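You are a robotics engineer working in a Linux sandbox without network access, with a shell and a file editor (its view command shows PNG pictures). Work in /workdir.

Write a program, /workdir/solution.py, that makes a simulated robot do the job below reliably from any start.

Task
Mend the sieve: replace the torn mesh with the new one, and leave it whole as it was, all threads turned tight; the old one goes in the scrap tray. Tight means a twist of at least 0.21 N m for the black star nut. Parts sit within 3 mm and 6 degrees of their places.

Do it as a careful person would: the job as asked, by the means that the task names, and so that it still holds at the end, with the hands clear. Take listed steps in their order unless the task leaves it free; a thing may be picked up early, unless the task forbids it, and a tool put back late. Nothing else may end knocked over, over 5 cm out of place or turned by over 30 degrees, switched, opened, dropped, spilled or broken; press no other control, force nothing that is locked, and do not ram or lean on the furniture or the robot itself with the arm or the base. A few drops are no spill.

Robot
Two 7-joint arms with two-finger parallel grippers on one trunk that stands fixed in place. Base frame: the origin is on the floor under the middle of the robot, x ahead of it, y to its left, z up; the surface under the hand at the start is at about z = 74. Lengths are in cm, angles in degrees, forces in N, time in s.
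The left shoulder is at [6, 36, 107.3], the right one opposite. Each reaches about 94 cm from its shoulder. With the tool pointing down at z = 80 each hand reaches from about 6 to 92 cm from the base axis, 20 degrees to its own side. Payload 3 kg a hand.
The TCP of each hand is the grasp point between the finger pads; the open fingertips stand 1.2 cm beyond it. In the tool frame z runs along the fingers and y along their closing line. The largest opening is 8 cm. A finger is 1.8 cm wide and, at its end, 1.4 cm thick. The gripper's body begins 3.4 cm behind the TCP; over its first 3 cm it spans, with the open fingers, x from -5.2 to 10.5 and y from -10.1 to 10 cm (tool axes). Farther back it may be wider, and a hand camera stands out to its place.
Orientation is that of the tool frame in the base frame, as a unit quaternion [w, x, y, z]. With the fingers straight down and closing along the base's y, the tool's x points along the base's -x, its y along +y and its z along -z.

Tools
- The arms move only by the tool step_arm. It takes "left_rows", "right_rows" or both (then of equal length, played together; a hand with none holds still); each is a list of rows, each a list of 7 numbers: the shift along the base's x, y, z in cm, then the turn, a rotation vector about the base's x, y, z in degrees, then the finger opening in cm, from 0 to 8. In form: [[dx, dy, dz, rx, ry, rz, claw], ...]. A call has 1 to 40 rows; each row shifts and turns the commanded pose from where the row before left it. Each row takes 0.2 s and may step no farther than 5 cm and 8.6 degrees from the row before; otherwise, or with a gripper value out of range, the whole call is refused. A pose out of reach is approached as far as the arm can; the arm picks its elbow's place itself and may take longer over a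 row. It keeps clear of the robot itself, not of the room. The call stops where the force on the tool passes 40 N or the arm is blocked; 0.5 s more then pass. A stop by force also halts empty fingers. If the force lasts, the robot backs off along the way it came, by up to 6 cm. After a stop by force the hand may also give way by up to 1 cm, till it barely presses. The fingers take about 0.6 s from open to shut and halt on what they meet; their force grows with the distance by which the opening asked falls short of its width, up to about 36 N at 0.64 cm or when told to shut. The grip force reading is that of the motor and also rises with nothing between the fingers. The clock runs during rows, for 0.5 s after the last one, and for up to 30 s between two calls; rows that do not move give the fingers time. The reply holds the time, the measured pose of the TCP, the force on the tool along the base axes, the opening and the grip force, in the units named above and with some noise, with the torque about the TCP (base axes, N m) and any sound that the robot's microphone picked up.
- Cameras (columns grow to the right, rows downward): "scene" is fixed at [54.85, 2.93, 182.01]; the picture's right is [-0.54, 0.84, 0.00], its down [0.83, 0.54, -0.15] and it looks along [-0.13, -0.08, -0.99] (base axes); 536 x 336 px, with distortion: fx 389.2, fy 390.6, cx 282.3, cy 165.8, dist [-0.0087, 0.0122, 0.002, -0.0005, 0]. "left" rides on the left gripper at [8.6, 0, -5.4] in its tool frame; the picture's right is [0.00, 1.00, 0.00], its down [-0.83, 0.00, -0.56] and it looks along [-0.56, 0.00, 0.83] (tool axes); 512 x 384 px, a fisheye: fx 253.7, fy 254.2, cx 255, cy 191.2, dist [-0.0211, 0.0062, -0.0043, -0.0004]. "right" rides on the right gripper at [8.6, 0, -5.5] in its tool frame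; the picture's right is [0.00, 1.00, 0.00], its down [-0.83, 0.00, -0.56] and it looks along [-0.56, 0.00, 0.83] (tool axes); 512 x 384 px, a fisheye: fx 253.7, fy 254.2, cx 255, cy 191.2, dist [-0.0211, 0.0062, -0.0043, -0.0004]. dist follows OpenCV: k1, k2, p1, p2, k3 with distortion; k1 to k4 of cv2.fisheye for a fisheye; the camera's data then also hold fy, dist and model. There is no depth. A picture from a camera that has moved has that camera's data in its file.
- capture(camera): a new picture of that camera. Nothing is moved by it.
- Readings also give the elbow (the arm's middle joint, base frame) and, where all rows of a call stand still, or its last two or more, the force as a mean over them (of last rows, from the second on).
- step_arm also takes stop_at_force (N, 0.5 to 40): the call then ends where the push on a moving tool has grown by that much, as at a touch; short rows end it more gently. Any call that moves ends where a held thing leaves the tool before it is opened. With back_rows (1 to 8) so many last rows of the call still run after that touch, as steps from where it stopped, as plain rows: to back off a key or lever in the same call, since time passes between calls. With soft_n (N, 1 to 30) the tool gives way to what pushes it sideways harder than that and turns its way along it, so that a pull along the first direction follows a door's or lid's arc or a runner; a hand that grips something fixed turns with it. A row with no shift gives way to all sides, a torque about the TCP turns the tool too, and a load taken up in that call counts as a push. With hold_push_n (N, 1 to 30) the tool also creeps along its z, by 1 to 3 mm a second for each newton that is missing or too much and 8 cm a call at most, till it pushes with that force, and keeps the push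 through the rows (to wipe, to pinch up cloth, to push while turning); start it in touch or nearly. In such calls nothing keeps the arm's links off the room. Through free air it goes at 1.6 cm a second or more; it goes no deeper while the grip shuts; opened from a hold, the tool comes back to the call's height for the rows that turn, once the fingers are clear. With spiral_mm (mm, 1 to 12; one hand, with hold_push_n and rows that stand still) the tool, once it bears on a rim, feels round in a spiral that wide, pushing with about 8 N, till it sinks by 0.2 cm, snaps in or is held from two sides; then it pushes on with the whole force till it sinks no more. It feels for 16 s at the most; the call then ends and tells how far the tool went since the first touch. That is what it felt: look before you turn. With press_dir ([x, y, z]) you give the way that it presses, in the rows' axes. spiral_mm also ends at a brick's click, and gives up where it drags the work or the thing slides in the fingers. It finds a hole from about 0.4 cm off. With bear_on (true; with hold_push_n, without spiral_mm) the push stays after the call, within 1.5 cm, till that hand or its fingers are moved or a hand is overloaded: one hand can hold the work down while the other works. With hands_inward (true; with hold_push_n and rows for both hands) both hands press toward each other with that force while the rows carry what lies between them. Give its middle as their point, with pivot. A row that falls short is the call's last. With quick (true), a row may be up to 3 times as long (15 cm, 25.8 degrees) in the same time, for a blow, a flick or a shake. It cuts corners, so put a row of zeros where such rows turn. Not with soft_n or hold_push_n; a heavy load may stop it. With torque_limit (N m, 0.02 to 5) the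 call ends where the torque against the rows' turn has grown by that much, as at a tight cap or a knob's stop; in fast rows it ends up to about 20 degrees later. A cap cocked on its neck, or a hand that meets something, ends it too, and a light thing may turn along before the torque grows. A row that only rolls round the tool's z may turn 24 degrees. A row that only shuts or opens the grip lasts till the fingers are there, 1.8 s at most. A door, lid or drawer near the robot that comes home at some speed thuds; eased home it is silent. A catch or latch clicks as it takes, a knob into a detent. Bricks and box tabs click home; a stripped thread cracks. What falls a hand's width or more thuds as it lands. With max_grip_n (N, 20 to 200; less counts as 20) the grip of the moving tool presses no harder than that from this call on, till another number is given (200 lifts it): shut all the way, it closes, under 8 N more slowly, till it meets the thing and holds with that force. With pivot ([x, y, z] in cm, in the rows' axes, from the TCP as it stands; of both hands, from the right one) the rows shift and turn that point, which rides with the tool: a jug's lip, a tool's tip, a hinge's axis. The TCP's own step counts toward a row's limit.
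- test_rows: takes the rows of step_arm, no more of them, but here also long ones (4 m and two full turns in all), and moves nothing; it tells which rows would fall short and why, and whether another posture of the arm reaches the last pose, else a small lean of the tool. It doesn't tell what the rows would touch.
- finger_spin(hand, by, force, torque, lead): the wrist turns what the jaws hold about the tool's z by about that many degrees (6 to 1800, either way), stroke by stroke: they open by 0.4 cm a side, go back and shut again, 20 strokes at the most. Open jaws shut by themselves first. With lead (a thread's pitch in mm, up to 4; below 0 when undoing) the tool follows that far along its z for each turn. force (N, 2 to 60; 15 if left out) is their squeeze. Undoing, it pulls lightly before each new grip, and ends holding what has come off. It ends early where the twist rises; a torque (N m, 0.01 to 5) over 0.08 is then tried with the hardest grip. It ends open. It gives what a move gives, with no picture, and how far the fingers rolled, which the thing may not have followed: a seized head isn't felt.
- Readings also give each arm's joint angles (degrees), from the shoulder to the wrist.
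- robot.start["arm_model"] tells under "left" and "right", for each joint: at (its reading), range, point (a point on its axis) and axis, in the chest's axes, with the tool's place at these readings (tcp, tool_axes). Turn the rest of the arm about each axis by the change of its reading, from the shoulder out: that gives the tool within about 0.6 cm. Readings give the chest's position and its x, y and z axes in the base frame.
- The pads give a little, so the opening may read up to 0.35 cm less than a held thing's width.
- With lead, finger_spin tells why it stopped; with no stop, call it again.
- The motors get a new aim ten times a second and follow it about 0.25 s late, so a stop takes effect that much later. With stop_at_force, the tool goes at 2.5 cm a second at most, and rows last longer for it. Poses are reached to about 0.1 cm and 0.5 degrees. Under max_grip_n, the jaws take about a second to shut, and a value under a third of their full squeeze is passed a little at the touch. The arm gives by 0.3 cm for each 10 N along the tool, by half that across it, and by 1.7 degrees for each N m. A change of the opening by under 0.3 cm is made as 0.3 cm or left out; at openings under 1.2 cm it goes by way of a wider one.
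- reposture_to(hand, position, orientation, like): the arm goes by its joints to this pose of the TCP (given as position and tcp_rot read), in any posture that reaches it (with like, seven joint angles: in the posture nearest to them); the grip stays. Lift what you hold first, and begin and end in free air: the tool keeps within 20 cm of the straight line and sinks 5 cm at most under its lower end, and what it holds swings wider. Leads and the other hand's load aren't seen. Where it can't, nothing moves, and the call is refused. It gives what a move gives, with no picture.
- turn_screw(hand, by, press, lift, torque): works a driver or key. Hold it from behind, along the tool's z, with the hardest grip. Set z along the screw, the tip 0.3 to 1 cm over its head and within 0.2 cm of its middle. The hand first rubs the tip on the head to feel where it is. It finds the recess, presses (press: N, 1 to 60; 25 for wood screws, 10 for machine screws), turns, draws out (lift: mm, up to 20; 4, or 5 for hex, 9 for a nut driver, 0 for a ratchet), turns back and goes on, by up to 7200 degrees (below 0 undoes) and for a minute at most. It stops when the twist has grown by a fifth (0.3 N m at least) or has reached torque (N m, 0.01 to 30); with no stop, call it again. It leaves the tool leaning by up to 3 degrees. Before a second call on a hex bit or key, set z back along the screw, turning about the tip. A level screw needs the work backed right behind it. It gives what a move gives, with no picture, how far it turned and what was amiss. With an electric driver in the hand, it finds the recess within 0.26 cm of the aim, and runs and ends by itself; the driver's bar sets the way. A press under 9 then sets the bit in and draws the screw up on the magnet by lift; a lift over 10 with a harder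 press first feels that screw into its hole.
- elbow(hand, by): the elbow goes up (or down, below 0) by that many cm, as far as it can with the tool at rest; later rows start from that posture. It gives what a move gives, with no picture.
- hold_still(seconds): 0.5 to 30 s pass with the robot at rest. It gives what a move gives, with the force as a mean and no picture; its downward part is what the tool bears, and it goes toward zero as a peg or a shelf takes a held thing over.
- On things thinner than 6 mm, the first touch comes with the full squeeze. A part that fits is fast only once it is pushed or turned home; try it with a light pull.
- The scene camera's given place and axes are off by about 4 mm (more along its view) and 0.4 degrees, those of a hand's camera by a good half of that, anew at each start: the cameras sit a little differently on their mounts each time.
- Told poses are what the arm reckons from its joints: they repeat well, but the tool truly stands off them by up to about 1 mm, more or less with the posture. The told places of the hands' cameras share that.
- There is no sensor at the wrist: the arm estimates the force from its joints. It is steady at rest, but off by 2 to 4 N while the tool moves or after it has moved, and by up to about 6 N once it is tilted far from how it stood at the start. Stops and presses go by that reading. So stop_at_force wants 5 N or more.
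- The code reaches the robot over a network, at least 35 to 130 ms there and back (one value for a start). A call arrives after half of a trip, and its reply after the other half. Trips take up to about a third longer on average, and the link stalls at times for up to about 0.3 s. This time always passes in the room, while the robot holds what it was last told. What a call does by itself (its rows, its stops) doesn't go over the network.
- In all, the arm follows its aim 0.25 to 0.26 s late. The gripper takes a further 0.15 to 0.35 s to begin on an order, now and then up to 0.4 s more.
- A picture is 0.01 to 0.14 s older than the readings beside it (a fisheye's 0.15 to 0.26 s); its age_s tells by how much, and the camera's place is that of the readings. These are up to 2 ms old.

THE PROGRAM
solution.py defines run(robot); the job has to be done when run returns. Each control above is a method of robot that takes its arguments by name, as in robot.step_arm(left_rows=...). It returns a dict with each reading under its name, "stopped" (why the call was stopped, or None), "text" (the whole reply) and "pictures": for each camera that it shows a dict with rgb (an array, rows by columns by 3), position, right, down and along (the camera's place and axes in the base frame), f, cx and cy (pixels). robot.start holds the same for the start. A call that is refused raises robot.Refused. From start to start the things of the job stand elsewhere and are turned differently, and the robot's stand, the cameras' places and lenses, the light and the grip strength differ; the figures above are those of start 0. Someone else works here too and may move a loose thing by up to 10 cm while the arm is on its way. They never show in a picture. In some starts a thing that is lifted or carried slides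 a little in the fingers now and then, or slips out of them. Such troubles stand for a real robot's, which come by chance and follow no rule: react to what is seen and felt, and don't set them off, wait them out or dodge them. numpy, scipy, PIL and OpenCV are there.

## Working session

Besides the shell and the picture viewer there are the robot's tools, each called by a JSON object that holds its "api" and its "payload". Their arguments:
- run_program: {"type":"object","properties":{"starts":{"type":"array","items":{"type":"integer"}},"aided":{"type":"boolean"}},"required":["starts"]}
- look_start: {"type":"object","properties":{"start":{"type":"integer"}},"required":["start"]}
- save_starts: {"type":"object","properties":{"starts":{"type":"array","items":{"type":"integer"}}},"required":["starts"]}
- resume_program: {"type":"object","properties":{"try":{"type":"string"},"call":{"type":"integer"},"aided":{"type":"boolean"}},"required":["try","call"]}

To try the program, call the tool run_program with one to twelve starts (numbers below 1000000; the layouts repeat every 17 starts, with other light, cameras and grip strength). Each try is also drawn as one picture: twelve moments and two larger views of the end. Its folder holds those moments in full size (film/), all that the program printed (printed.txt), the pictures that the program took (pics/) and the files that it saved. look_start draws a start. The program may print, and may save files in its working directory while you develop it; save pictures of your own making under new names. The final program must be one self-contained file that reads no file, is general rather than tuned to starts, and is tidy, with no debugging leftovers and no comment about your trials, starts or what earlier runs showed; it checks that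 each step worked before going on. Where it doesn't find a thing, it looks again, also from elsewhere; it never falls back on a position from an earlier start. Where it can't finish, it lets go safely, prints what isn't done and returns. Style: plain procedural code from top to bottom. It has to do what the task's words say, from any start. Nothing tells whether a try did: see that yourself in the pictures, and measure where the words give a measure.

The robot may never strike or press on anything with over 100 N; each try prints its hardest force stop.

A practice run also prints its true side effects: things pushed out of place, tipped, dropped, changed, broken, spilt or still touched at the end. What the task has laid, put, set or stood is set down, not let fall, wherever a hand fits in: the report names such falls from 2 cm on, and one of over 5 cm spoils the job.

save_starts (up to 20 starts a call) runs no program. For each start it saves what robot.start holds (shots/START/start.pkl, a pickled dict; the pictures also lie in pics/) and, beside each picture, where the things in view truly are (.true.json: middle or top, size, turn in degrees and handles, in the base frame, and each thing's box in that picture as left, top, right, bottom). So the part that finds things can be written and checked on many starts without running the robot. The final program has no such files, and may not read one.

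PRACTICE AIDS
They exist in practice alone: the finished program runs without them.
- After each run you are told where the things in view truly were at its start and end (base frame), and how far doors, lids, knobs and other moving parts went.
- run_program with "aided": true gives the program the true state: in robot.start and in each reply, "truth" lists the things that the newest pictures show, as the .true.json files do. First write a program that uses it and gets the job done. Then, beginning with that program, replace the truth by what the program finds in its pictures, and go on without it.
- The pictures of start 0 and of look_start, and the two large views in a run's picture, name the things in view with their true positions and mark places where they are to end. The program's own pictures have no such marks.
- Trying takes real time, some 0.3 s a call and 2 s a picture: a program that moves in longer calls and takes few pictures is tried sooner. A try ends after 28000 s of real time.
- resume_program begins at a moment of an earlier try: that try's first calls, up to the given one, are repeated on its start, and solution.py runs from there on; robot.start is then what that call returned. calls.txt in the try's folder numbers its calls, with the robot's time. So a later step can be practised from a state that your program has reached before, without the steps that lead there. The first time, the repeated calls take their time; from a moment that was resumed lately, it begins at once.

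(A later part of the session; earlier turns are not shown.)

```bash
cd /workdir && cat dev/src/c_arms.py dev/src/d_world.py
```

```text
# ---------------------------------------------------------------- the arms

link = {}       # the robot and its last reply
arms = {}       # for each hand: the pose it is at, the pose and opening it was told, and its camera's mount
things = {}     # name -> pose, in the axes of what carries the thing
carrier = {}    # name -> the base frame, a hand, or None for the room
lost = set()    # things that have to be searched for
tight = set()   # nuts that are tight
turned = {}     # nut -> degrees that it has been turned since it was tight or was put on


def take_reply(reply):
    link['reply'] = reply
    for side, arm in arms.items():
        w, x, y, z = reply[side + '_tcp_rot']
        arm['at'] = np.eye(4)
        arm['at'][:3, :3] = Rotation.from_quat([x, y, z, w]).as_matrix() @ np.diag([-1, 1, -1])
        arm['at'][:3, 3] = reply[side + '_position']


def reading(side, name):
    return link['reply'][f'{side}_{name}']


def shoulder(side):
    return pose(6, 36 * SIDE[side])


def bearing(side, T):
    x, y = T[:2, 3] - shoulder(side)[:2, 3]
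    return math.degrees(math.atan2(y, x))


def wrist(side, T):
    """The wrist's angle from the middle of its range; it can go 150 degrees either way."""
    return wrap(yaw_of(T) - bearing(side, T) + 45 * SIDE[side])


def with_wrist(side, T, angle):
    """The upright hand pose at the place of T with this wrist angle."""
    return pose(*T[:3, 3], bearing(side, T) - 45 * SIDE[side] + angle)


def spin_between(side, A, B):
    return bearing(side, B) + wrist(side, B) - bearing(side, A) - wrist(side, A)


def rows_to(side, T, step=4.5):
    """Rows along the straight line to T, which turn the way round that the wrist allows."""
    arm = arms[side]
    shift, spin = T[:3, 3] - arm['aim'][:3, 3], spin_between(side, arm['aim'], T)
    lean = Rotation.from_matrix((pose(yaw=-spin) @ T)[:3, :3] @ arm['aim'][:3, :3].T).as_rotvec(degrees=True)
    count = math.ceil(max(1, np.linalg.norm(shift) / step, (abs(spin) + np.linalg.norm(lean)) / 8.3))
    turns = [Rotation.from_rotvec(spin * share * Z, degrees=True) * Rotation.from_rotvec(lean * share, degrees=True)
             for share in np.linspace(0, 1, count + 1)]
    arm['aim'] = T
    return [[*shift / count, *(b * a.inv()).as_rotvec(degrees=True), arm['opening']] for a, b in zip(turns, turns[1:])]


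def roll_rows(side, angle, rise=0.0):
    """Rows that roll the upright hand round its own axis."""
    arm, count = arms[side], max(1, math.ceil(abs(angle) / 23.5))
    arm['aim'] = arm['aim'] @ pose(z=rise, yaw=angle)
    return [[0, 0, rise / count, 0, 0, angle / count, arm['opening']]] * count


def finger_rows(side, opening):
    arms[side]['opening'] = opening
    return [[0, 0, 0, 0, 0, 0, opening]]


def load_of(side):
    return next((name for name in things if carrier[name] == side), None)


def play(side, rows, **options):
    """Runs rows. Returns whether they were stopped, which is a mishap unless the options ask for a stop."""
    stopped = None
    while rows and not stopped:
        take_reply(link['robot'].step_arm(**{side + '_rows': np.array(rows[:40], float).tolist()}, **options))
        rows, stopped = rows[40:], link['reply']['stopped']
    arm, name = arms[side], load_of(side)
    short = np.linalg.norm(arm['at'][:3, 3] - arm['aim'][:3, 3]) > 0.8
    arm['aim'] = (arm['at'] if stopped or short else arm['aim']).copy()
    arm['aim'][:3, 3] = np.clip(arm['aim'][:3, 3], arm['at'][:3, 3] - 0.1, arm['at'][:3, 3] + 0.1)
    if name and reading(side, 'gripper_width') < GRIPS[KIND[name]][2][0]:
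        T = where(name)
        things[name], carrier[name] = pose(*T[:2, 3], TABLE, yaw_of(T)), None
        lost.add(name)
        raise Mishap(f'the {name} slipped out of the fingers')
    if (stopped and not options) or (short and not stopped):
        raise Mishap(stopped or f'the {side} hand fell short')
    return bool(stopped)


def move(side, T, step=4.5, **options):
    return play(side, rows_to(side, T, step), **options)


def trimmed(side, T):
    """T, with an allowance for how far the arm stands off what it was told."""
    return T @ inv(arms[side]['at']) @ arms[side]['aim']


def lower(side, T):
    """Goes down to T till something is felt. Returns the height that is left."""
    left = math.inf
    for _ in range(4):
        touched = move(side, T, 0.5, stop_at_force=7)
        before, left = left, arms[side]['at'][2, 3] - T[2, 3]
        if not touched or left < 0.3 or before - left < 0.2:
            break
    return left


def wiggle(side, depth, radius):
    """Goes down by depth in a narrow helix, twisting a little, so that a part finds its way in."""
    top, rows = arms[side]['aim'], []
    for share in np.linspace(0, 1, 33)[1:]:
        angle, r = 8 * math.pi * share, radius * min(1, 6 * share, 6 * (1 - share))
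        shift = pose(r * math.cos(angle), r * math.sin(angle), -depth * share)
        rows += rows_to(side, shift @ top @ pose(yaw=4 * r * math.sin(0.75 * angle)))
    play(side, rows, stop_at_force=14)


def clear_height(side):
    """The height of the TCP at which the hand, with what it holds, clears the sieve."""
    name = load_of(side)
    if not name:
        return SAFE
    lowest = carry(where(name), SHAPES[KIND[name]]['rows'][:, :3])[:, 2].min()
    return TABLE + STUD_TOP + 1.3 + arms[side]['at'][2, 3] - lowest


def rise(side):
    """Goes straight up till the hand, with what it holds, clears the sieve."""
    height = clear_height(side) - arms[side]['aim'][2, 3]
    if height > 0.1:
        move(side, raised(arms[side]['aim'], height), 1.5 if load_of(side) else 3)


def travel(side, T, opening=None):
    """Up, across and down to T, with the other arm out of the way."""
    other = 'right' if side == 'left' else 'left'
    if apart(arms[other]['aim'], resting(other)) > 1:
        rest(other)
    rise(side)
    if opening is not None:
        arms[side]['opening'] = opening
    step = 3 if load_of(side) else 4.5
    over = raised(T, max(0.0, clear_height(side) - T[2, 3]))
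    play(side, rows_to(side, over, step) + rows_to(side, over) + rows_to(side, T, step))


def resting(side):
    return pose(31, 32 * SIDE[side], 120)


def rest(side):
    rise(side)
    move(side, resting(side))


def level_elbow(side):
    """Long rolls of the wrist make the elbow sink to one side; this brings it back up."""
    if abs(reading(side, 'joint angles')[2]) > 25:
        rise(side)
        take_reply(link['robot'].elbow(hand=side, by=20))
        arms[side]['aim'] = arms[side]['at']


# ---------------------------------------------------------------- where things are

GOOD = 0.48     # the least score of a thing that is really there
SURE = 0.64     # under this score, a match may be only a part of the thing


def frame_of(name):
    parent = carrier[name]
    return arms[parent]['at'] if parent in SIDE else where(parent) if parent else np.eye(4)


def where(name):
    return frame_of(name) @ things[name]


def hand_over(name, parent):
    """From now on the thing goes with parent."""
    T = where(name)
    carrier[name] = parent
    things[name] = inv(frame_of(name)) @ T


def others(*names):
    return [(SHAPES[KIND[name]], where(name)) for name in things if name not in names and name not in lost]


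def model_of(name):
    """A thing's shape, and the others that may hide it. The base frame is seen with the parts that sit fast on it."""
    if name != BASE:
        return SHAPES[KIND[name]], others(name)
    names = [part for part in (*(UNDER[nut] for nut in sorted(tight)), 'clamp frame') if carrier[part] == BASE]
    parts = [(SHAPES[KIND[part]], things[part]) for part in names]
    if 'clamp frame' in names:
        return joined([(SHAPES['base'], pose()), *parts]), others(BASE, *names)
    return SHAPES['base'], others(BASE)


def view_of(camera, picture):
    if camera == 'scene':
        return make_view(picture)
    arm = arms[camera]
    view = make_view(picture, arm['cast'])
    arm['at'] = view['T'] @ inv(arm['told mount'])
    view.update(side=camera, T=arm['at'] @ arm['mount'],
                blockers=[(gripper_shape(reading(camera, 'gripper_width')), arm['at'])])
    return view


def look(camera):
    time.sleep(0.4)     # a picture is older than its reading, so the arm has to stand still first
    return view_of(camera, link['robot'].capture(camera=camera)['pictures'][camera])


def spread_of(name, shift, height=0.05, tilt=0.05):
    """How far a thing may be off: shift sideways, with a turn to match its size, and in height and tilt."""
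    turn = 20 if KIND[name] == 'nut' else shift * (15 if KIND[name] == 'handle' else 6)
    return [shift, shift, height, tilt, tilt, min(turn, 20)]


def see(view, name, *spread):
    """Corrects a thing's pose from a picture. Returns whether the thing is there, and does not fit better nearby."""
    T = where(name)
    if name in (BASE, TRAY):
        T = pose(*T[:2, 3], TABLE, yaw_of(T))
    part, hiders = model_of(name)
    T, score = locate(view, part, T, spread_of(name, *spread), hiders)
    if GOOD <= score < SURE and carrier[name] is None:
        rival, better = search(view, name, T[:2, 3], 12)
        if better > score + 0.12 and apart(rival, T) > 0.5:
            return False
    if score >= GOOD:
        things[name] = inv(frame_of(name)) @ T
    return score >= GOOD


def must_see(view, name, *spread):
    if not see(view, name, *spread):
        lost.add(name)
        raise Mishap(f'the {name} is not where it was')


def see_load(view, name):
    """Corrects the pose of a held thing, which may have slid in the fingers."""
    hand, (part, hiders) = arms[carrier[name]]['at'], model_of(name)
    spin = 20 if KIND[name] == 'nut' else 0.7
    T, score = locate(view, part, where(name), [0.12, 0.12, 0.08, 0.7, 0.7, spin], hiders)
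    slid, better = locate(view, part, where(name), [0.5, 0.4, 0.5, 4, 7, max(spin, 3)], hiders)
    if better > score + 0.05:
        T, score = slid, better
    if score < GOOD - 0.05:
        raise Mishap(f'the {name} cannot be made out in the fingers')
    things[name] = inv(hand) @ T


def search(view, name, middle, radius, tilt=5.0):
    """The likeliest pose in a picture of a thing that may be anywhere within radius of middle, and its score."""
    part, hiders = model_of(name)
    flat = name in (BASE, TRAY)
    levels = (0.0,) if flat else (0.6, 2.6) if KIND[name] == 'mesh' else (0.4, 2.2, 3.8, 6.0)
    found = [c for level in levels for c in candidates(view, part, TABLE + level, middle, radius)]
    twins = [where(other) for other in things if other != name and KIND[other] == KIND[name] and other not in lost]
    found = [c for c in found if all(apart(c[1], twin) > 1.7 * part['hi'][:, 1].max() for twin in twins)]
    spread = spread_of(name, 0.5, *((0.3, 0.4) if flat else (0.7, tilt)))
    hiders = [] if name == BASE else hiders
    fits = [locate(view, part, T, spread, hiders) for _, T in sorted(found, key=lambda c: -c[0])[:4 if flat else 8]]
    fits = [(T, score * colour_share(view, part, T, hiders)) for T, score in fits]
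    return max(fits, key=lambda found: found[1], default=(None, 0.0))


def viewpoint(side, T, angle, height):
    """A pose within reach from which the hand's camera looks at T, with this wrist angle."""
    view = with_wrist(side, pose(*T[:2, 3], height), angle) @ pose(-2.5)
    out = view[:3, 3] - shoulder(side)[:3, 3]
    view[:2, 3] -= out[:2] * max(0.0, 1 - (REACH - 5) / np.linalg.norm(out[:2]))
    view[0, 3], view[1, 3] = max(view[0, 3], 35), np.clip(view[1, 3], -30, 55)
    return view


def nearest_hand(T):
    busy = [side for side in SIDE if load_of(side)]
    return busy[0] if busy else 'left' if apart(shoulder('left'), T) < REACH + 5 else 'right'


def find(name):
    """Searches for a thing round its last place, from more and more sides, and checks each find from close by."""
    last = where(name)
    side = nearest_hand(last)
    ready(side)
    start = float(np.clip(wrist(side, arms[side]['aim']), -130, 130))
    places = [(0, 0, start, 93), (0, 0, wrap(start + 150) * 0.7, 97), None]
    places += [(x, y, angle, 102) for x, y, angle in ((-12, 0, -120), (0, 20, 0), (12, 0, 120), (0, -20, 0))]
    for place in places:
        if place:
            travel(side, viewpoint(side, pose(*place[:2]) @ last, *place[2:]))
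            view = look(side)
        else:
            rest(side)
            view = look('scene')
        T, score = search(view, name, last[:2, 3], 16 if place is places[0] else 35)
        if score < GOOD:
            continue
        if SHAPES[KIND[name]]['period'] == 180 and abs(wrap(yaw_of(T) - yaw_of(last))) > 90:
            T = T @ pose(yaw=180)
        things[name], carrier[name] = T, None
        small = KIND[name] in ('nut', 'handle')
        travel(side, viewpoint(side, T, float(np.clip(wrist(side, arms[side]['aim']), -130, 130)), SAFE + (0 if small else 4)))
        if see(look(side), name, 0.7, *((0.05, 0.05) if name in (BASE, TRAY) else (0.6, 4))):
            lost.discard(name)
            return
    raise GiveUp(f'the {name} cannot be found')


def calibrate(side):
    """Works out where the camera really sits on the hand, from views of the sieve all round. Returns the views."""
    arm, views, seen = arms[side], [], []
    for angle in (115, 0, -115):
        travel(side, viewpoint(side, where(BASE), angle * SIDE[side], 96), 8.0)
        views.append(look(side))
        must_see(views[-1], BASE, 0.8, 0.5, 0.6)
        seen.append((arm['at'], inv(views[-1]['T']) @ where(BASE)))
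    start = where(BASE)

    def misses(x):
        base = pose(x[6], x[7], TABLE, x[8])
        gaps = [gap(base, hand @ nudged(arm['told mount'], x[:6]) @ T) for hand, T in seen]
        return np.r_[(np.array(gaps) / [0.04, 0.04, 0.04, 0.3, 0.3, 0.1]).ravel(), x[:6] / 0.3]

    result = least_squares(misses, np.r_[np.zeros(6), start[:2, 3], yaw_of(start)])
    if abs(result.fun).max() > 5:
        raise Mishap('the views of the sieve disagree')
    arm.update(mount=nudged(arm['told mount'], result.x[:6]), ready=True)
    things[BASE] = pose(*result.x[6:8], TABLE, result.x[8])
    for view, (hand, _) in zip(views, seen):
        view['T'] = hand @ arm['mount']
    return views


def ready(side):
    if not arms[side]['ready'] and BASE not in lost:
        calibrate(side)
```

```bash
cd /workdir && cat dev/src/e_plan.py dev/src/z_debug.py
```

```text
# ---------------------------------------------------------------- choosing grips and places

GRID = lattice(range(25, 106), range(-42, 76), TABLE)
GRID_ROWS = 81
table = {}      # 'votes': over 0 where the grid shows bare table; 'kept': the place kept for the clamp frame


def survey(views):
    """Notes where these pictures show bare table. A near view counts more than a far one."""
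    votes = np.zeros(len(GRID))
    for view in views:
        uv = project(view, GRID)
        light, red, yellow = sample(view['tint'], uv).T
        ray = GRID - view['T'][:3, 3]
        steep = (ray[:, 2] / np.linalg.norm(ray, axis=1)) ** 2
        bare = (light > 0.35) & (red > -0.15) & (red < 0.08) & (yellow < 0.085)
        seen = (steep > 0.15) & in_picture(view, uv, 8) & ~hidden(view, GRID, others())
        votes += seen * steep * np.where(bare, 1, -1)
    table['votes'] = np.where(votes == 0, table.get('votes', 0), votes)


def within(points, lo, hi):
    return ((points[:, None] > lo) & (points[:, None] < hi)).all(2).any(1)


def seat_of(name):
    """Where a part belongs on the sieve; a nut is first put where it rides on its thread."""
    return where(BASE) @ pose(z=RIDE * (KIND[name] == 'nut')) @ SEATS[name]


def bumps(name, T, grip):
    """Whether the hand, with this grip on a thing at T, meets the table or another thing."""
    if np.linalg.norm(T[:3, 3] - seat_of(name)[:3, 3]) < 1.0:
        return False
    hand, body = T @ grip, gripper_shape(GRIPS[KIND[name]][1])
    corners = np.array([c for lo, hi in zip(body['lo'], body['hi']) for c in lattice((lo[0], hi[0]), (lo[1], hi[1]), lo[2])])
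    if carry(hand, corners)[:, 2].min() < TABLE:
        return True
    room = np.array([[0.2, 0.2, 0]] * 6 + [[1, 1, 0.3]])
    return any(within(carry(inv(hand) @ P, np.r_[part['rows'][:, :3], part['face']]), body['lo'] - room, body['hi'] + room).any()
               for part, P in others(name) if apart(P, hand) < 32)


def strain(side, T):
    """How awkward a pose is for an arm; infinite beyond its range."""
    reach = apart(shoulder(side), T)
    if not 28 < reach < REACH or abs(wrist(side, T)) > 150 or T[1, 3] < -32:
        return math.inf
    return 0.05 * max(0.0, reach - 66) ** 2 + 0.1 * max(0.0, abs(wrist(side, T)) - 120)


def plan(name, goals):
    """The hand, grip and goal that suit a thing best, or None. What is held keeps its hand and grip."""
    if not goals:
        return None
    T, held = where(name), carrier[name] in SIDE
    options = []
    for side in [carrier[name]] if held else SIDE:
        for grip in [inv(things[name])] if held else GRIPS[KIND[name]][0]:
            cost = (0 if held else strain(side, T @ grip)) + 5 * (side == 'right')
            cost += 0.005 * abs(spin_between(side, arms[side]['aim'], T @ grip))
            for goal in goals:
                more = strain(side, goal @ grip) + 0.01 * abs(spin_between(side, T @ grip, goal @ grip))
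                options.append((cost + more, side, grip, goal))
    for cost, side, grip, goal in sorted(options, key=lambda option: option[0]):
        if cost < math.inf and not bumps(name, goal, grip) and (held or not bumps(name, T, grip)):
            return side, grip, goal
    return None


def elbow_room(name):
    """For each point of the grid, how far the bare table reaches round it, with this thing left out."""
    free = cv2.medianBlur((table['votes'] > 0).reshape(GRID_ROWS, -1).astype(np.uint8), 3).ravel() > 0
    kept = [(SHAPES['clamp'], table['kept'])] if name != 'clamp frame' and 'kept' in table else []
    for part, T in others(name) + kept:
        free &= ~within(carry(inv(T), GRID)[:, :2], part['lo'].min(0)[:2] - 0.5, part['hi'].max(0)[:2] + 0.5)
    return cv2.distanceTransform(np.pad(free.reshape(GRID_ROWS, -1), 1).astype(np.uint8), cv2.DIST_L2, 5)[1:-1, 1:-1]


def room_round(name, T, room):
    part = SHAPES[KIND[name]]
    i, j = np.rint(carry(T, np.r_[part['rows'][:, :3], part['face']]) - GRID[0]).astype(int).T[:2]
    return room[np.clip(i, 0, room.shape[0] - 1), np.clip(j, 0, room.shape[1] - 1)].min()


def free_place(name):
    """A place on the bare table, near and roomy, where a thing can be set down and picked up again."""
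    room, now = elbow_room(name), where(name)
    half = min(SHAPES[KIND[name]]['hi'].max(0)[:2])
    reach = {side: np.linalg.norm(GRID[:, :2] - shoulder(side)[:2, 3], axis=1) for side in SIDE}
    cost = np.linalg.norm(GRID[:, :2] - now[:2, 3], axis=1) + np.maximum(0, reach['left'] - 66)
    usable = np.minimum(*reach.values()) < REACH + half
    places = [(cost[i] + more, margin, i) for margin, more in ((3.5, 0), (2.5, 8), (1.5, 25))
              for i in np.flatnonzero(usable & (room.ravel() > margin + half))]
    for _, margin, i in sorted(places):
        goals = [pose(*GRID[i], yaw_of(now) + turn) for turn in range(0, 360, 15 if half > 5 else 45)]
        choice = plan(name, [goal for goal in goals if room_round(name, goal, room) > margin])
        if choice:
            return choice[2]
    raise GiveUp(f'there is no room for the {name}')




# ================================================================ development aids
import pickle as _pk, os as _os, traceback as _tb
_log = open('log.txt', 'w'); _n = dict(calls=0, pics=0); _truth = {}
np.set_printoptions(precision=2, suppress=True, linewidth=200)
def _say(*a): print(f"[{_n['calls']}|{link['reply']['t']:.0f}s]", *a, file=_log, flush=True)
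def _p(T): return f"({T[0,3]:.2f} {T[1,3]:.2f} {T[2,3]:.2f} y{yaw_of(T):.1f} t{tilt_of(T):.1f})"
_TN = {'base frame': 'sieve base frame', 'clamp frame': 'sieve clamp frame', 'first nut': 'black star nut', 'second nut': 'black star nut', 'first handle': 'green sieve handle', 'second handle': 'green sieve handle'}
def _true(name, T):
    c = T @ pose(1.6) if KIND[name] == 'handle' else T
    xs = [x for x in _truth.get('now', []) if x['name'] == _TN.get(name, name) and 'centre' in x]
    if not xs: return ''
    x = min(xs, key=lambda x: np.hypot(x['centre'][0] - c[0, 3], x['centre'][1] - c[1, 3]))
    m = carry(c, [0, 0, x['size'][2] / 2]); per = SHAPES[KIND[name]]['period']
    return f"err {m - x['centre']} y{wrap((yaw_of(T) - x['yaw']) * 360 / per) * per / 360:.1f} truetilt {x['tilt']}"
class _Robot:
    def __init__(s, r): s._r = r; s.start = r.start; s.Refused = r.Refused
    def __getattr__(s, k):
        def call(**kw):
            r = getattr(s._r, k)(**kw); _n['calls'] += 1
            if k == 'capture':
                t = r.get('truth'); _truth['now'] = (t['things'] if isinstance(t, dict) else t) or []
            else:
                h = kw.get('hand') or ('left' if 'left_rows' in kw else 'right'); o = {a: b for a, b in kw.items() if 'rows' not in a}
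                print(f"[{_n['calls']}|{r['t']:.0f}s]   {k[:4]} {h[0]} n{len(kw.get(h + '_rows', []))} {r[h + '_position']} aim {_p(arms[h]['aim'])} F{r[h + '_force']} w{r[h + '_gripper_width']} j3 {r[h + '_joint angles'][2]}", o or '', (r['stopped'] or '')[:110], *[l for l in r['text'].split('\n') if 'sound' in l or 'heard' in l or 'went since' in l], file=_log, flush=True)
            return r
        return call
_look = look
def look(camera):
    v = _look(camera)
    _pk.dump(dict(camera=camera, T=v['T'], arms=arms, things=things, carrier=carrier, lost=lost, width=reading(camera, 'gripper_width') if camera in SIDE else 0, truth=_truth.get('now')), open(f"s{_n['calls']:04d}.pkl", 'wb'))
    return v
_locate = locate; _scores = []
def locate(*a, **k):
    r = _locate(*a, **k); _scores.append(round(r[1], 2)); return r
_see = see
def see(view, name, *sp):
    _scores.clear(); ok = _see(view, name, *sp); _say('  see', name, _scores, _p(where(name)), _true(name, where(name)), '' if ok else 'FAILED'); return ok
_see_load = see_load
def see_load(view, name):
    _scores.clear()
    try: _see_load(view, name)
    finally: _say('  load', name, _scores, _p(things[name]), _true(name, where(name)))
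_search = search
def search(view, name, *a):
    keep = _scores[:]; _scores.clear(); T, s = _search(view, name, *a); _say('  search', view['side'], name, _scores, round(s, 2), T is not None and _p(T)); _scores[:] = keep; return T, s
_attempt = attempt
def attempt(step, *a):
    if step is not level_elbow:
        _say('STEP', step.__name__, *a)
        _pk.dump((arms, things, carrier, lost, table, turned, tight, _n), open(f"state{_n['calls']:04d}.pkl", 'wb'))
    return _attempt(step, *a)
_print = print
def print(*a, **k):
    if 'file' not in k: _say('!!', *a); _print(f"[{_n['calls']}]", *a)
    else: _print(*a, **k)
_run = run
def run(robot):
    try: _run(_Robot(robot))
    except Exception: _print(_tb.format_exc(), file=_log, flush=True); raise
    _say('END', {k: round(v) for k, v in turned.items()}, gap(arms['left']['told mount'], arms['left']['mount']))
```

```bash
cd /workdir && cat dev/src/f_job.py
```

```text
# ---------------------------------------------------------------- handling parts

def attempt(step, *arguments):
    """Runs a step, and after a mishap gets clear, finds what is missing and runs it again."""
    for _ in range(7):
        try:
            for name in sorted(lost):
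                find(name)
                note_if_seated(name)
            return step(*arguments)
        except (Mishap, link['robot'].Refused) as mishap:
            print('Trying again:', mishap)
            get_clear()
    raise GiveUp('a step failed again and again')


def get_clear():
    for side, arm in arms.items():
        try:
            arm['aim'] = arm['at']
            if not load_of(side) and arm['opening'] == 0:
                play(side, finger_rows(side, min(8.0, reading(side, 'gripper_width') + 0.8)))
            rise(side)
        except (Mishap, link['robot'].Refused) as mishap:
            print('While getting clear:', mishap)


def seated(name):
    """Whether a part sits where it belongs on the sieve. A nut may ride high, and a handle lean, till it is tight."""
    T, seat = where(name), seat_of(name)
    rise, tilt = T[2, 3] - seat[2, 3], tilt_of(T)
    if KIND[name] == 'nut':
        return apart(T, seat) < 0.3 and -RIDE - 0.3 < rise < 0.3 and tilt < 7
    period = SHAPES[KIND[name]]['period']
    askew = wrap((yaw_of(T) - yaw_of(seat)) * 360 / period) * period / 360
    if name in HANDLES and name not in map(UNDER.get, tight):
        return apart(T, seat) < 0.35 and -0.25 < rise < 0.5 and abs(askew) < 4 and tilt < 11
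    return apart(T, seat) < 0.3 and abs(rise) < 0.25 and abs(askew) < 5 and tilt < 2.5


def note_if_seated(name):
    if name in SEATS and seated(name):
        hand_over(name, BASE)


def see_closely(side, name, shift):
    """Corrects the pose of a thing under the hand, and that of the sieve if the thing is on it."""
    view = look(side)
    if carrier[name] == BASE:
        must_see(view, BASE, shift)
        must_see(view, name, 0.12, 0.12, 2.5 if name in HANDLES else 0.7)
    else:
        must_see(view, name, shift, shift * 0.7, shift * 3)


def pick_up(name, side, grip):
    _, opening, (least, most) = GRIPS[KIND[name]]
    ready(side)
    travel(side, raised(where(name) @ grip, 7), opening)
    see_closely(side, name, 0.6)
    move(side, raised(grip_pose(side, name, grip), 2.4))
    see_closely(side, name, 0.15)
    if lower(side, trimmed(side, grip_pose(side, name, grip))) > 0.3:
        raise Mishap(f'the fingers met something over the {name}')
    play(side, finger_rows(side, 0.0))
    if not least < reading(side, 'gripper_width') < most:
        raise Mishap(f'the fingers did not get hold of the {name}')
    leaning = name in HANDLES and carrier[name] == BASE
    hand_over(name, side)
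    if leaning:
        move(side, trimmed(side, raised(seat_of(name), 0.5) @ inv(things[name])))
    rise(side)


def grip_pose(side, name, grip):
    """The hand's pose on a thing: upright unless the thing really leans, and for a nut turned as the hand is."""
    T = where(name) @ grip
    if KIND[name] == 'nut':
        T = T @ pose(yaw=wrap(yaw_of(arms[side]['aim']) - yaw_of(T)))
    return T if tilt_of(T) > 3 else pose(*T[:3, 3], yaw_of(T))


def let_go(side, name):
    hand_over(name, None)
    play(side, finger_rows(side, max(1.8, reading(side, 'gripper_width') + 0.7)))
    move(side, raised(arms[side]['aim'], 7), 2.5)


def get_hold(name, goals):
    """Makes sure that a thing is held by a hand that can bring it to one of the goals. Returns the hand and goal."""
    choice = plan(name, goals)
    if not choice:
        park(name)
        raise Mishap(f'the {name} needed another grip')
    side, grip, goal = choice
    if carrier[name] != side:
        pick_up(name, side, grip)
    return side, goal


def set_down(side, name, goal):
    """Sets a held thing down at goal, over which the hand stands, and sees where it has come to rest."""
    see_load(look(side), name)
    T = goal @ inv(things[name])
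    move(side, raised(T, 1.0), 2.5)
    if lower(side, raised(T, -0.15)) > 0.7:
        table['votes'][np.linalg.norm(GRID[:, :2] - goal[:2, 3], axis=1) < 4] = -1
        raise Mishap(f'something lies under the {name}')
    let_go(side, name)
    must_see(look(side), name, 0.3, 0.12, 1.0)


def park(name):
    goal = free_place(name)
    side, goal = get_hold(name, [goal])
    travel(side, raised(goal, 5) @ inv(things[name]))
    set_down(side, name, goal)


def take_off(name):
    """Takes a part off the sieve and sets it on the table. One that fell on the way may stay where it lies clear."""
    if carrier[name] is not None or in_the_way(name):
        park(name)


def in_the_way(name):
    points = carry(inv(where(BASE)) @ where(name), SHAPES[KIND[name]]['rows'][:, :3])
    return within(points[:, :2], (-16, -11), (16, 11)).any() or tilt_of(where(name)) > 5


def in_tray(name):
    T = inv(where(TRAY)) @ where(name)
    return carrier[name] is None and T[2, 3] < 1.0 and tilt_of(T) < 4 and abs(T[0, 3]) < 5 and abs(T[1, 3]) < 4


def scrap(name):
    if not in_tray(name):
        side, goal = get_hold(name, [where(TRAY) @ pose(z=0.4, yaw=turn) for turn in (0, 180)])
        goal = inv(where(TRAY)) @ goal
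        travel(side, raised(where(TRAY) @ goal, 9) @ inv(things[name]))
        must_see(look(side), TRAY, 1.0, 0.2, 0.2)
        move(side, raised(where(TRAY) @ goal, 4.2) @ inv(things[name]), 2.5)
        set_down(side, name, where(TRAY) @ goal)
    if not in_tray(name):
        raise Mishap(f'the {name} does not lie in the tray')


def put_on(name):
    """Puts a part in its place on the sieve and sees that it sits there."""
    if carrier[name] == BASE:
        return
    turns = dict(nut=range(0, 360, 30), mesh=(0, 180)).get(KIND[name], (0,))
    side, goal = get_hold(name, [seat_of(name) @ pose(yaw=turn) for turn in turns])
    insert(side, name, inv(where(BASE)) @ goal)
    let_go(side, name)
    turned[name] = 0
    if name in HANDLES:
        things[name] = things[name] @ LEANING
    view = look(side)
    must_see(view, name, 0.2, 0.3, 4 if name in HANDLES else 2)
    must_see(view, BASE, 0.2)
    note_if_seated(name)
    if carrier[name] != BASE:
        raise Mishap(f'the {name} does not sit right')


def look_past_mesh(side, home, name):
    """A held mesh hides all on its side of the hand, so the base frame is looked at from over its middle."""
    travel(side, pose(*where(BASE)[:2, 3], SAFE + 1, yaw_of(home)) @ pose(-3, math.copysign(2, things[name][1, 3])))
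    view = look(side)
    see_load(view, name)
    must_see(view, BASE, 0.4)
    see(view, BASE, 0.1)


def insert(side, name, seat):
    """Lines a held part up with its seat by the camera, leads it in and lowers it home."""
    kind = KIND[name]

    def hand_pose(height):
        goal = where(BASE) @ pose(z=height) @ seat
        if kind == 'nut':
            goal = pose(*goal[:3, 3], yaw_of(where(name)))
        return goal @ inv(things[name])

    for tries in range(4):
        if kind == 'mesh':
            look_past_mesh(side, hand_pose(0), name)
        if kind == 'mesh' or not tries:
            travel(side, raised(where(BASE) @ seat, ENTRY[kind] + 1.8) @ inv(things[name]))
        for height, shift in ((0.7, 0.4), (0.25, 0.1)):
            view = look(side)
            see_load(view, name)
            if kind != 'mesh':
                must_see(view, BASE, shift)
            move(side, trimmed(side, hand_pose(ENTRY[kind] + height)))
        before, inside = things[name], trimmed(side, hand_pose(ENTRY[kind] - 0.8))
        if tries and kind in ('clamp', 'mesh'):
            move(side, raised(inside, 0.8))
            wiggle(side, 0.5, 0.12 + 0.05 * tries)
        blocked = lower(side, inside) > 0.35
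        if blocked and kind in ('nut', 'handle'):
            play(side, finger_rows(side, 0.0) * 3, hold_push_n=8, spiral_mm=4)
            arms[side]['aim'] = arms[side]['at']
            blocked = arms[side]['at'][2, 3] - inside[2, 3] > 0.35
        see_load(look(side), name)
        corners = SHAPES[kind]['rows'][:, :3]
        if not blocked and (carry(things[name], corners) - carry(before, corners))[:, 2].max() < 0.35:
            break
        move(side, raised(arms[side]['aim'], hand_pose(ENTRY[kind] + 1.8)[2, 3] - arms[side]['aim'][2, 3]), 1.5)
    else:
        raise Mishap(f'the {name} does not go on')
    home = raised(arms[side]['aim'], hand_pose(-0.12)[2, 3] - arms[side]['aim'][2, 3])
    if lower(side, home) > 0.35:
        wiggle(side, 0.3, 0.15)
        lower(side, home)


# ---------------------------------------------------------------- the nuts

def nut_hand(name):
    return 'left' if apart(shoulder('left'), where(name)) < REACH - 1.5 else 'right'


def first_angle(side, name, sense):
    """The wrist angle that leaves the longest stroke in this sense, with the fingers well clear of the handle's bar."""
    angles = [-sense * angle for angle in range(140, 0, -5)]
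    return next(a for a in angles if abs(wrap(2 * (yaw_of(with_wrist(side, where(name), a)) - yaw_of(where(BASE))))) < 100)


def grip_nut(side, name, angle):
    """Grips a nut on its stud with this wrist angle, after a fresh look from just over it."""
    arm = arms[side]

    def on_nut():
        return raised(with_wrist(side, where(name), angle), 1.55)

    if apart(arm['aim'], where(name)) < 1:
        rows = finger_rows(side, 3.5)
        rows += rows_to(side, pose(*arm['aim'][:2, 3], on_nut()[2, 3] + 1.8, yaw_of(arm['aim'])))
        rows += roll_rows(side, 0) * 2 + finger_rows(side, GRIPS['nut'][1])
        play(side, rows + roll_rows(side, angle - wrist(side, arm['aim'])))
    else:
        travel(side, raised(on_nut(), 7), GRIPS['nut'][1])
        see_closely(side, name, 0.6)
        move(side, raised(on_nut(), 1.8))
    see_closely(side, name, 0.25)
    rows = rows_to(side, pose(*(arm['aim'] - arm['at'])[:3, 3]) @ on_nut(), 1.0)
    play(side, rows + roll_rows(side, 0) + finger_rows(side, 0.0))
    least, most = GRIPS['nut'][2]
    if not least < reading(side, 'gripper_width') < most:
        raise Mishap(f'the fingers did not get hold of the {name}')


def turn_nut(side, name, angle, press=0.0):
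    """Turns the gripped nut, counter-clockwise for an angle over 0, and follows it along its thread."""
    play(side, roll_rows(side, angle, angle / 360 * PITCH - press))
    turned[name] += abs(angle)
    height = np.clip(things[name][2, 3] - SEATS[name][2, 3] + angle / 360 * PITCH, 0, RIDE)
    things[name] = pose(*things[name][:2, 3], SEATS[name][2, 3] + height, yaw_of(things[name]) + angle)


def unscrew(name):
    """Undoes a nut till it lifts without the sieve, and keeps hold of it."""
    if carrier[name] != BASE:
        return
    side = nut_hand(name)
    ready(side)
    tight.discard(name)
    things[UNDER[name]] = SEATS[UNDER[name]] @ LEANING
    for enough in (THREAD + 300, THREAD + 700, THREAD + 1500):
        while True:
            start = first_angle(side, name, 1)
            grip_nut(side, name, start)
            turn_nut(side, name, float(np.clip(enough - turned[name], 0, 140 - start)))
            if turned[name] >= enough - 1:
                break
        hand_over(name, side)
        before = where(BASE)
        move(side, raised(arms[side]['aim'], 0.7), 0.25)
        must_see(look(side), BASE, 0.2, 0.25, 1.5)
        if (where(BASE) @ SEATS[name])[2, 3] - (before @ SEATS[name])[2, 3] < 0.3:
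            rise(side)
            return
        things[BASE] = before
        move(side, raised(arms[side]['aim'], -0.7), 0.25)
        hand_over(name, BASE)
    raise GiveUp(f'the {name} does not come off')


def run_down(side, name):
    """Screws a nut down in long strokes till it is a little short of its seat."""
    for _ in range(25):
        start = first_angle(side, name, -1)
        grip_nut(side, name, start)
        seen_height = things[name][2, 3] - SEATS[name][2, 3]
        left = max(THREAD - 150 - turned[name], (seen_height - 0.3) / PITCH * 360)
        if left < 1:
            return
        turn_nut(side, name, -min(left, 140 + start), 0.12 * (seen_height > RIDE - 0.2))
    raise GiveUp(f'the {name} does not take the thread')


def grip_flats(side, name):
    """Grips a nut where it is narrowest, as the fingers cannot slip there."""
    start, widths = first_angle(side, name, -1), {}
    for angle in (start, start - 15, start - 30):
        grip_nut(side, name, angle)
        widths[angle] = reading(side, 'gripper_width')
        if widths[angle] < 2.8:
            return
    if widths[angle] > min(widths.values()):
        grip_nut(side, name, min(widths, key=widths.get))


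def tighten(name):
    """Turns a nut till the whole sieve begins to turn with it.

    The wrist's own reading of a twist is too coarse, so the sieve's friction on the table serves as the gauge.
    With the sieve pressed down by 10 N, it takes about 0.5 N m to turn it.
    """
    side = nut_hand(name)
    ready(side)
    run_down(side, name)
    things[UNDER[name]] = SEATS[UNDER[name]]
    while turned[name] < THREAD + 1100:
        grip_flats(side, name)
        unloaded = reading(side, 'force')[2]
        move(side, raised(arms[side]['aim'], -0.3))
        must_see(look(side), BASE, 0.2)
        while wrist(side, arms[side]['aim']) > -140:
            push, before = reading(side, 'force')[2] - unloaded, yaw_of(where(BASE))
            turn_nut(side, name, -6, float(np.clip(0.015 * (10 - push), -0.1, 0.1)))
            must_see(look(side), BASE, 0.5)
            if push > 6 and wrap(before - yaw_of(where(BASE))) > 2.5:
                move(side, raised(arms[side]['aim'], 0.3))
                play(side, finger_rows(side, 3.4))
                rise(side)
                tight.add(name)
                return
    raise GiveUp(f'the {name} does not get tight')


# ---------------------------------------------------------------- the job

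def begin(robot):
    link['robot'] = robot
    for store in (arms, things, carrier, lost, table, turned, tight):
        store.clear()
    arms.update(left={}, right={})
    turned.update(dict.fromkeys(NUTS, 0))
    tight.update(NUTS)
    take_reply(robot.start)
    for side, arm in arms.items():
        view = make_view(robot.start['pictures'][side])
        mount = inv(arm['at']) @ view['T']
        arm.update({'aim': arm['at'], 'opening': 8.0, 'told mount': mount, 'mount': mount, 'cast': view['grey'], 'ready': False})
    for name in KIND:
        on_sieve = name in SEATS and name != 'new mesh'
        things[name], carrier[name] = (SEATS[name], BASE) if on_sieve else (pose(60, 10, TABLE), None)
    lost.update((BASE, TRAY, 'new mesh'))
    views = [view_of(camera, robot.start['pictures'][camera]) for camera in ('left', 'right', 'scene')]
    for name in (BASE, TRAY, 'new mesh'):
        for view in views:
            T, score = search(view, name, (60, 15), 42, 0.5)
            if score > GOOD + 0.1:
                things[name] = T
                lost.discard(name)
                break
    survey(views[:2])


def look_round():
    survey(calibrate('left'))
    table['kept'] = free_place('clamp frame')


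def inspect():
    """Looks the finished work over. Returns what is amiss."""
    side, amiss = nearest_hand(where(BASE)), []
    for name in NUTS:
        travel(side, viewpoint(side, where(name), first_angle(side, name, -1) * 0.5, SAFE + 2), 8.0)
        see_closely(side, name, 0.6)
        if name not in tight or where(name)[2, 3] - seat_of(name)[2, 3] > 0.25 - RIDE:
            amiss.append(f'the {name} is not tight')
    amiss += [f'the {name} does not sit right' for name in ('new mesh', 'clamp frame', *HANDLES) if not seated(name)]
    return amiss


def leave(side):
    """Sets down what the hand may still hold, and takes the hand away."""
    for last_resort in (False, True):
        try:
            name = load_of(side)
            if name and last_resort:
                lower(side, raised(arms[side]['aim'], TABLE - where(name)[2, 3]))
                let_go(side, name)
            elif name:
                park(name)
            get_clear()
            return rest(side)
        except (Mishap, GiveUp, link['robot'].Refused) as mishap:
            print('While leaving:', mishap)


def run(robot):
    steps = [('look round', look_round)]
    for name in NUTS:
        steps += [(f'undo the {name}', unscrew, name), (f'put the {name} aside', take_off, name)]
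    steps += [(f'take the {name} off', take_off, name) for name in (*HANDLES, 'clamp frame')]
    steps += [('put the torn mesh in the scrap tray', scrap, 'torn mesh')]
    steps += [(f'put the {name} on', put_on, name) for name in ('new mesh', 'clamp frame', *HANDLES)]
    for name in NUTS:
        steps += [(f'put the {name} on', put_on, name), (f'tighten the {name}', tighten, name)]
    begin(robot)
    try:
        while steps:
            attempt(*steps[0][1:])
            steps.pop(0)
            attempt(level_elbow, 'left')
        print('; '.join(attempt(inspect)) or 'The sieve is mended.')
    except GiveUp as reason:
        print(f'Stopped, as {reason}. Not done:', '; '.join(step[0] for step in steps))
    for side in SIDE:
        leave(side)
```

```bash
cd /workdir && ls runs | tail -20 && cat dev/lg.sh dev/sum.py dev/lib.py dev/show.py dev/t3.py dev/t5.py && for s in 3 9 16 11 6 10; do echo == $s; cat runs/017_start$s/printed.txt | head -30; done
```

```text
013_start0
014_start1
014_start13
014_start14
014_start5
015_start16
015_start2
015_start3
015_start4
015_start7
015_start8
016_start16
017_start10
017_start11
017_start16
017_start2
017_start3
017_start4
017_start6
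017_start9
#!/bin/sh
# lg.sh run_start from to
awk -F'[[|]' -v a=$2 -v b=$3 '$2>=a && $2<=b' /workdir/runs/$1/log.txt | sed "s/ truetilt 0 *$//; s/stopped in row \([0-9]*\) ([a-z]* hand): the force on the tool changed.*/TOUCH\1/; s/{'stop_at_force': \([0-9]*\)}/saf\1/; s/  */ /g; s/, / /g; s/ frame//" | cut -c1-${4:-170}
import re,sys,glob,collections,numpy as np
for d in sorted(glob.glob(f'/workdir/runs/{sys.argv[1]}*')):
    sc=collections.defaultdict(list); step=''; out=[]
    for l in open(d+'/log.txt'):
        l=l.replace('np.float64','').rstrip()
        if 'STEP' in l: step=l.split('STEP ')[1]
        m=re.match(r'\[(\d+)\|\d+s\]\s+(see|load) (.*?) \[(.*?)\] \(.*?\)(?: err \[(.*?)\] y(\S+))?',l)
        if m:
            s=max(float(x.strip('() ')) for x in m[4].split(',')); e=np.array(m[5].split(),float) if m[5] else np.zeros(3)
            sc[(m[2]+' '+m[3].replace('first ','').replace('second ',''))].append((s,np.hypot(*e[:2]) if 'look_round' not in step else 0,int(m[1])))
        if '!!' in l or 'END' in l or 'Error' in l or ('stopped' in l and 'as was asked' not in l) or 'sound' in l or 'heard' in l: out.append('   '+step[:22]+' '+re.sub(r'aim \(.*?\) ','',l)[:170])
    print(d.split('/')[-1],'; '.join(f"{k} {min(v)[0]:.2f}@{min(v)[2]}"+(f" e{max(x[1] for x in v):.2f}@{max(v,key=lambda x:x[1])[2]}" if max(x[1] for x in v)>0.2 else '') for k,v in sc.items()))
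    if len(sys.argv)<3: print('\n'.join(out[:14]))
import pickle, json, sys, time, glob, os
sys.path.insert(0,'/workdir')
from mont import montage
exec(''.join(open(f).read() for f in sorted(glob.glob('/workdir/dev/src/[a-y]_*.py'))))
np.set_printoptions(precision=2,suppress=True,linewidth=170)
def draw(rgb,view,items,s=2,crop=None,gain=1.3):
    im=cv2.resize((255*(np.asarray(rgb)[:,:,::-1]/255)**(1/gain)).astype(np.uint8),None,fx=s,fy=s,interpolation=cv2.INTER_CUBIC)
    for k,(sh,T) in enumerate(items):
        P,t=outline(view,sh,T,items[:k]+items[k+1:])
        if not len(P): continue
        uv,n,w,off=profiles(view,T,P,t,1)
        for p,ww in zip(uv,w.max(1)):
            cv2.circle(im,(int((p[0]+.5)*s*8-4),int((p[1]+.5)*s*8-4)),7,(255,255,0) if ww>0.15 else (255,0,255),-1,cv2.LINE_AA,3)
    if crop: im=im[int(crop[1]*s):int(crop[3]*s),int(crop[0]*s):int(crop[2]*s)]
    return im
def load_state(f):
    for store,new in zip((arms,things,carrier,lost,table,turned,tight),pickle.load(open(f,'rb'))): store.clear(); store.update(new)
def pic_files(d): return sorted(f for f in glob.glob(d+'/pics/*.png') if not os.path.basename(f).startswith('000'))
def load_pic(d,n):
    """The view and state of call n of a run."""
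    ss=sorted(glob.glob(d+'/s[0-9]*.pkl')); k=ss.index(f'{d}/s{n:04d}.pkl'); s=pickle.load(open(ss[k],'rb'))
    f=[x for x in glob.glob(f'{d}/pics/*_{s["camera"]}.png') if int(os.path.basename(x).split('_')[0])==PICNO(d,n)][0]
    p=json.load(open(f[:-4]+'.json')); p['rgb']=cv2.imread(f)[:,:,::-1].copy()
    for store,new in ((arms,s['arms']),(things,s['things']),(carrier,s['carrier']),(lost,s['lost'])): store.clear(); store.update(new)
    v=make_view(p,arms[s['camera']]['cast'] if s['camera'] in SIDE else None); v['T']=s['T']; v['rgb']=p['rgb']; v['truth']=s['truth']
    if s['camera'] in SIDE: v.update(side=s['camera'],blockers=[(gripper_shape(s['width']),arms[s['camera']]['at'])])
    return v
def PICNO(d,n):
    ss=sorted(glob.glob(d+'/s[0-9]*.pkl')); return int(os.path.basename(pic_files(d)[ss.index(f'{d}/s{n:04d}.pkl')]).split('_')[0])
def map_image(k=3):
    im=np.repeat((table['votes']>0).reshape(GRID_ROWS,-1,1),3,2).astype(np.uint8)*110+40; im=cv2.resize(im,None,fx=k,fy=k,interpolation=0)
    for n in things:
        for p in carry(where(n),SHAPES[KIND[n]]['rows'][:,:3]): cv2.circle(im,(int((p[1]+42.5)*k),int((p[0]-24.5)*k)),0,dict(nut=(0,0,0),handle=(0,255,0),tray=(0,0,255),mesh=(255,255,255)).get(KIND[n],(0,200,255)),-1)
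    return im
exec(open('/workdir/dev/lib.py').read())
ims=[]
for a in sys.argv[1:]:
    d,n=a.split(':'); v=load_pic('/workdir/runs/'+d,int(n))
    ims.append(draw(v['rgb'],v,[(SHAPES[KIND[k]],where(k)) for k in things if k not in lost],1.5)); cv2.putText(ims[-1],a,(5,20),0,.6,(0,255,255),2)
montage(ims,2,'/workdir/view/a.png')
exec(open('/workdir/dev/lib.py').read())
class R: pass
ims=[]
for st in map(int,sys.argv[1:]):
    r=R(); r.start=pickle.load(open(f'/workdir/shots/{st}/start.pkl','rb')); t0=time.time(); begin(r)
    t1=time.time()
    im=np.repeat((table['votes']>0).reshape(GRID_ROWS,-1,1),3,2).astype(np.uint8)*110+40; im=cv2.resize(im,None,fx=3,fy=3,interpolation=0)
    try:
        table['kept']=free_place('clamp frame')
        for n in (*NUTS,*HANDLES,'clamp frame'): T=free_place(n); things[n],carrier[n]=T,None
        c=plan('torn mesh',[where(TRAY)@pose(z=.4,yaw=t) for t in(0,180)]); c2=plan('new mesh',[seat_of('new mesh')@pose(yaw=t) for t in(0,180)])
        print(st,lost,c and c[0],c2 and c2[0],round(t1-t0,1),round(time.time()-t1,1))
    except GiveUp as e: print(st,e)
    for n in things:
        for p in carry(where(n),SHAPES[KIND[n]]['rows'][:,:3]): cv2.circle(im,(int((p[1]+42.5)*3),int((p[0]-24.5)*3)),0,dict(nut=(0,0,0),handle=(0,255,0),tray=(0,0,255),mesh=(255,255,255)).get(KIND[n],(0,200,255)),-1)
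    ims.append(im)
montage(ims,4,'/workdir/view/a.png')
exec(open('/workdir/dev/lib.py').read())
ims=[]
for d in sorted(glob.glob(f'/workdir/runs/{sys.argv[1]}*')):
    for n in (3,5,7): ims.append(cv2.resize(load_pic(d,n)['rgb'][:,:,::-1],None,fx=.7,fy=.7))
    load_state(sorted(glob.glob(d+'/state*.pkl'))[-1]); ims.append(map_image())
montage(ims,4,'/workdir/view/a.png')
== 3
[173] Trying again: the torn mesh slipped out of the fingers
[200] Trying again: the new mesh is not where it was
[212] Trying again: the new mesh slipped out of the fingers
[437] Stopped, as there is no room for the second nut. Not done: put the second nut on; tighten the second nut
== 9
[205] Trying again: the new mesh slipped out of the fingers
[421] Stopped, as there is no room for the second nut. Not done: put the second nut on; tighten the second nut
== 16
[263] Stopped, as there is no room for the second handle. Not done: put the second handle on; put the first nut on; tighten the first nut; put the second nut on; tighten the second nut
== 11
[172] Trying again: the clamp frame slipped out of the fingers
[178] Stopped, as there is no room for the clamp frame. Not done: take the clamp frame off; put the torn mesh in the scrap tray; put the new mesh on; put the clamp frame on; put the first handle on; put the second handle on; put the first nut on; tighten the first nut; put the second nut on; tighten the second nut
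== 6
[211] Trying again: the clamp frame slipped out of the fingers
[281] Trying again: stopped in row 9 (right hand): the arm was blocked (forearm on something outside); the commanded pose is now the measured one
[282] Trying again: stopped in row 2 (right hand): the arm was blocked (forearm on something outside); the commanded pose is now the measured one
[283] Trying again: stopped in row 2 (right hand): the arm was blocked (forearm on something outside); the commanded pose is now the measured one
[284] Trying again: stopped in row 2 (right hand): the arm was blocked (forearm on something outside); the commanded pose is now the measured one
[285] Trying again: stopped in row 2 (right hand): the arm was blocked (forearm on something outside); the commanded pose is now the measured one
[286] Trying again: stopped in row 2 (right hand): the arm was blocked (forearm on something outside); the commanded pose is now the measured one
[287] Trying again: stopped in row 2 (right hand): the arm was blocked (forearm on something outside); the commanded pose is now the measured one
[287] Stopped, as a step failed again and again. Not done: put the first nut on; tighten the first nut; put the second nut on; tighten the second nut
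[289] While leaving: stopped in row 2 (right hand): the arm was blocked (forearm on something outside); the commanded pose is now the measured one
[290] While leaving: stopped in row 2 (right hand): the arm was blocked (forearm on something outside); the commanded pose is now the measured one
== 10
[113] Trying again: the left hand fell short
[114] Trying again: the left hand fell short
[115] Trying again: the left hand fell short
[116] Trying again: the left hand fell short
[117] Trying again: the left hand fell short
[118] Trying again: the left hand fell short
[119] Trying again: the left hand fell short
[119] Stopped, as a step failed again and again. Not done: put the second nut aside; take the first handle off; take the second handle off; take the clamp frame off; put the torn mesh in the scrap tray; put the new mesh on; put the clamp frame on; put the first handle on; put the second handle on; put the first nut on; tighten the first nut; put the second nut on; tighten the second nut
[120] While leaving: the left hand fell short
[121] While leaving: the left hand fell short
```

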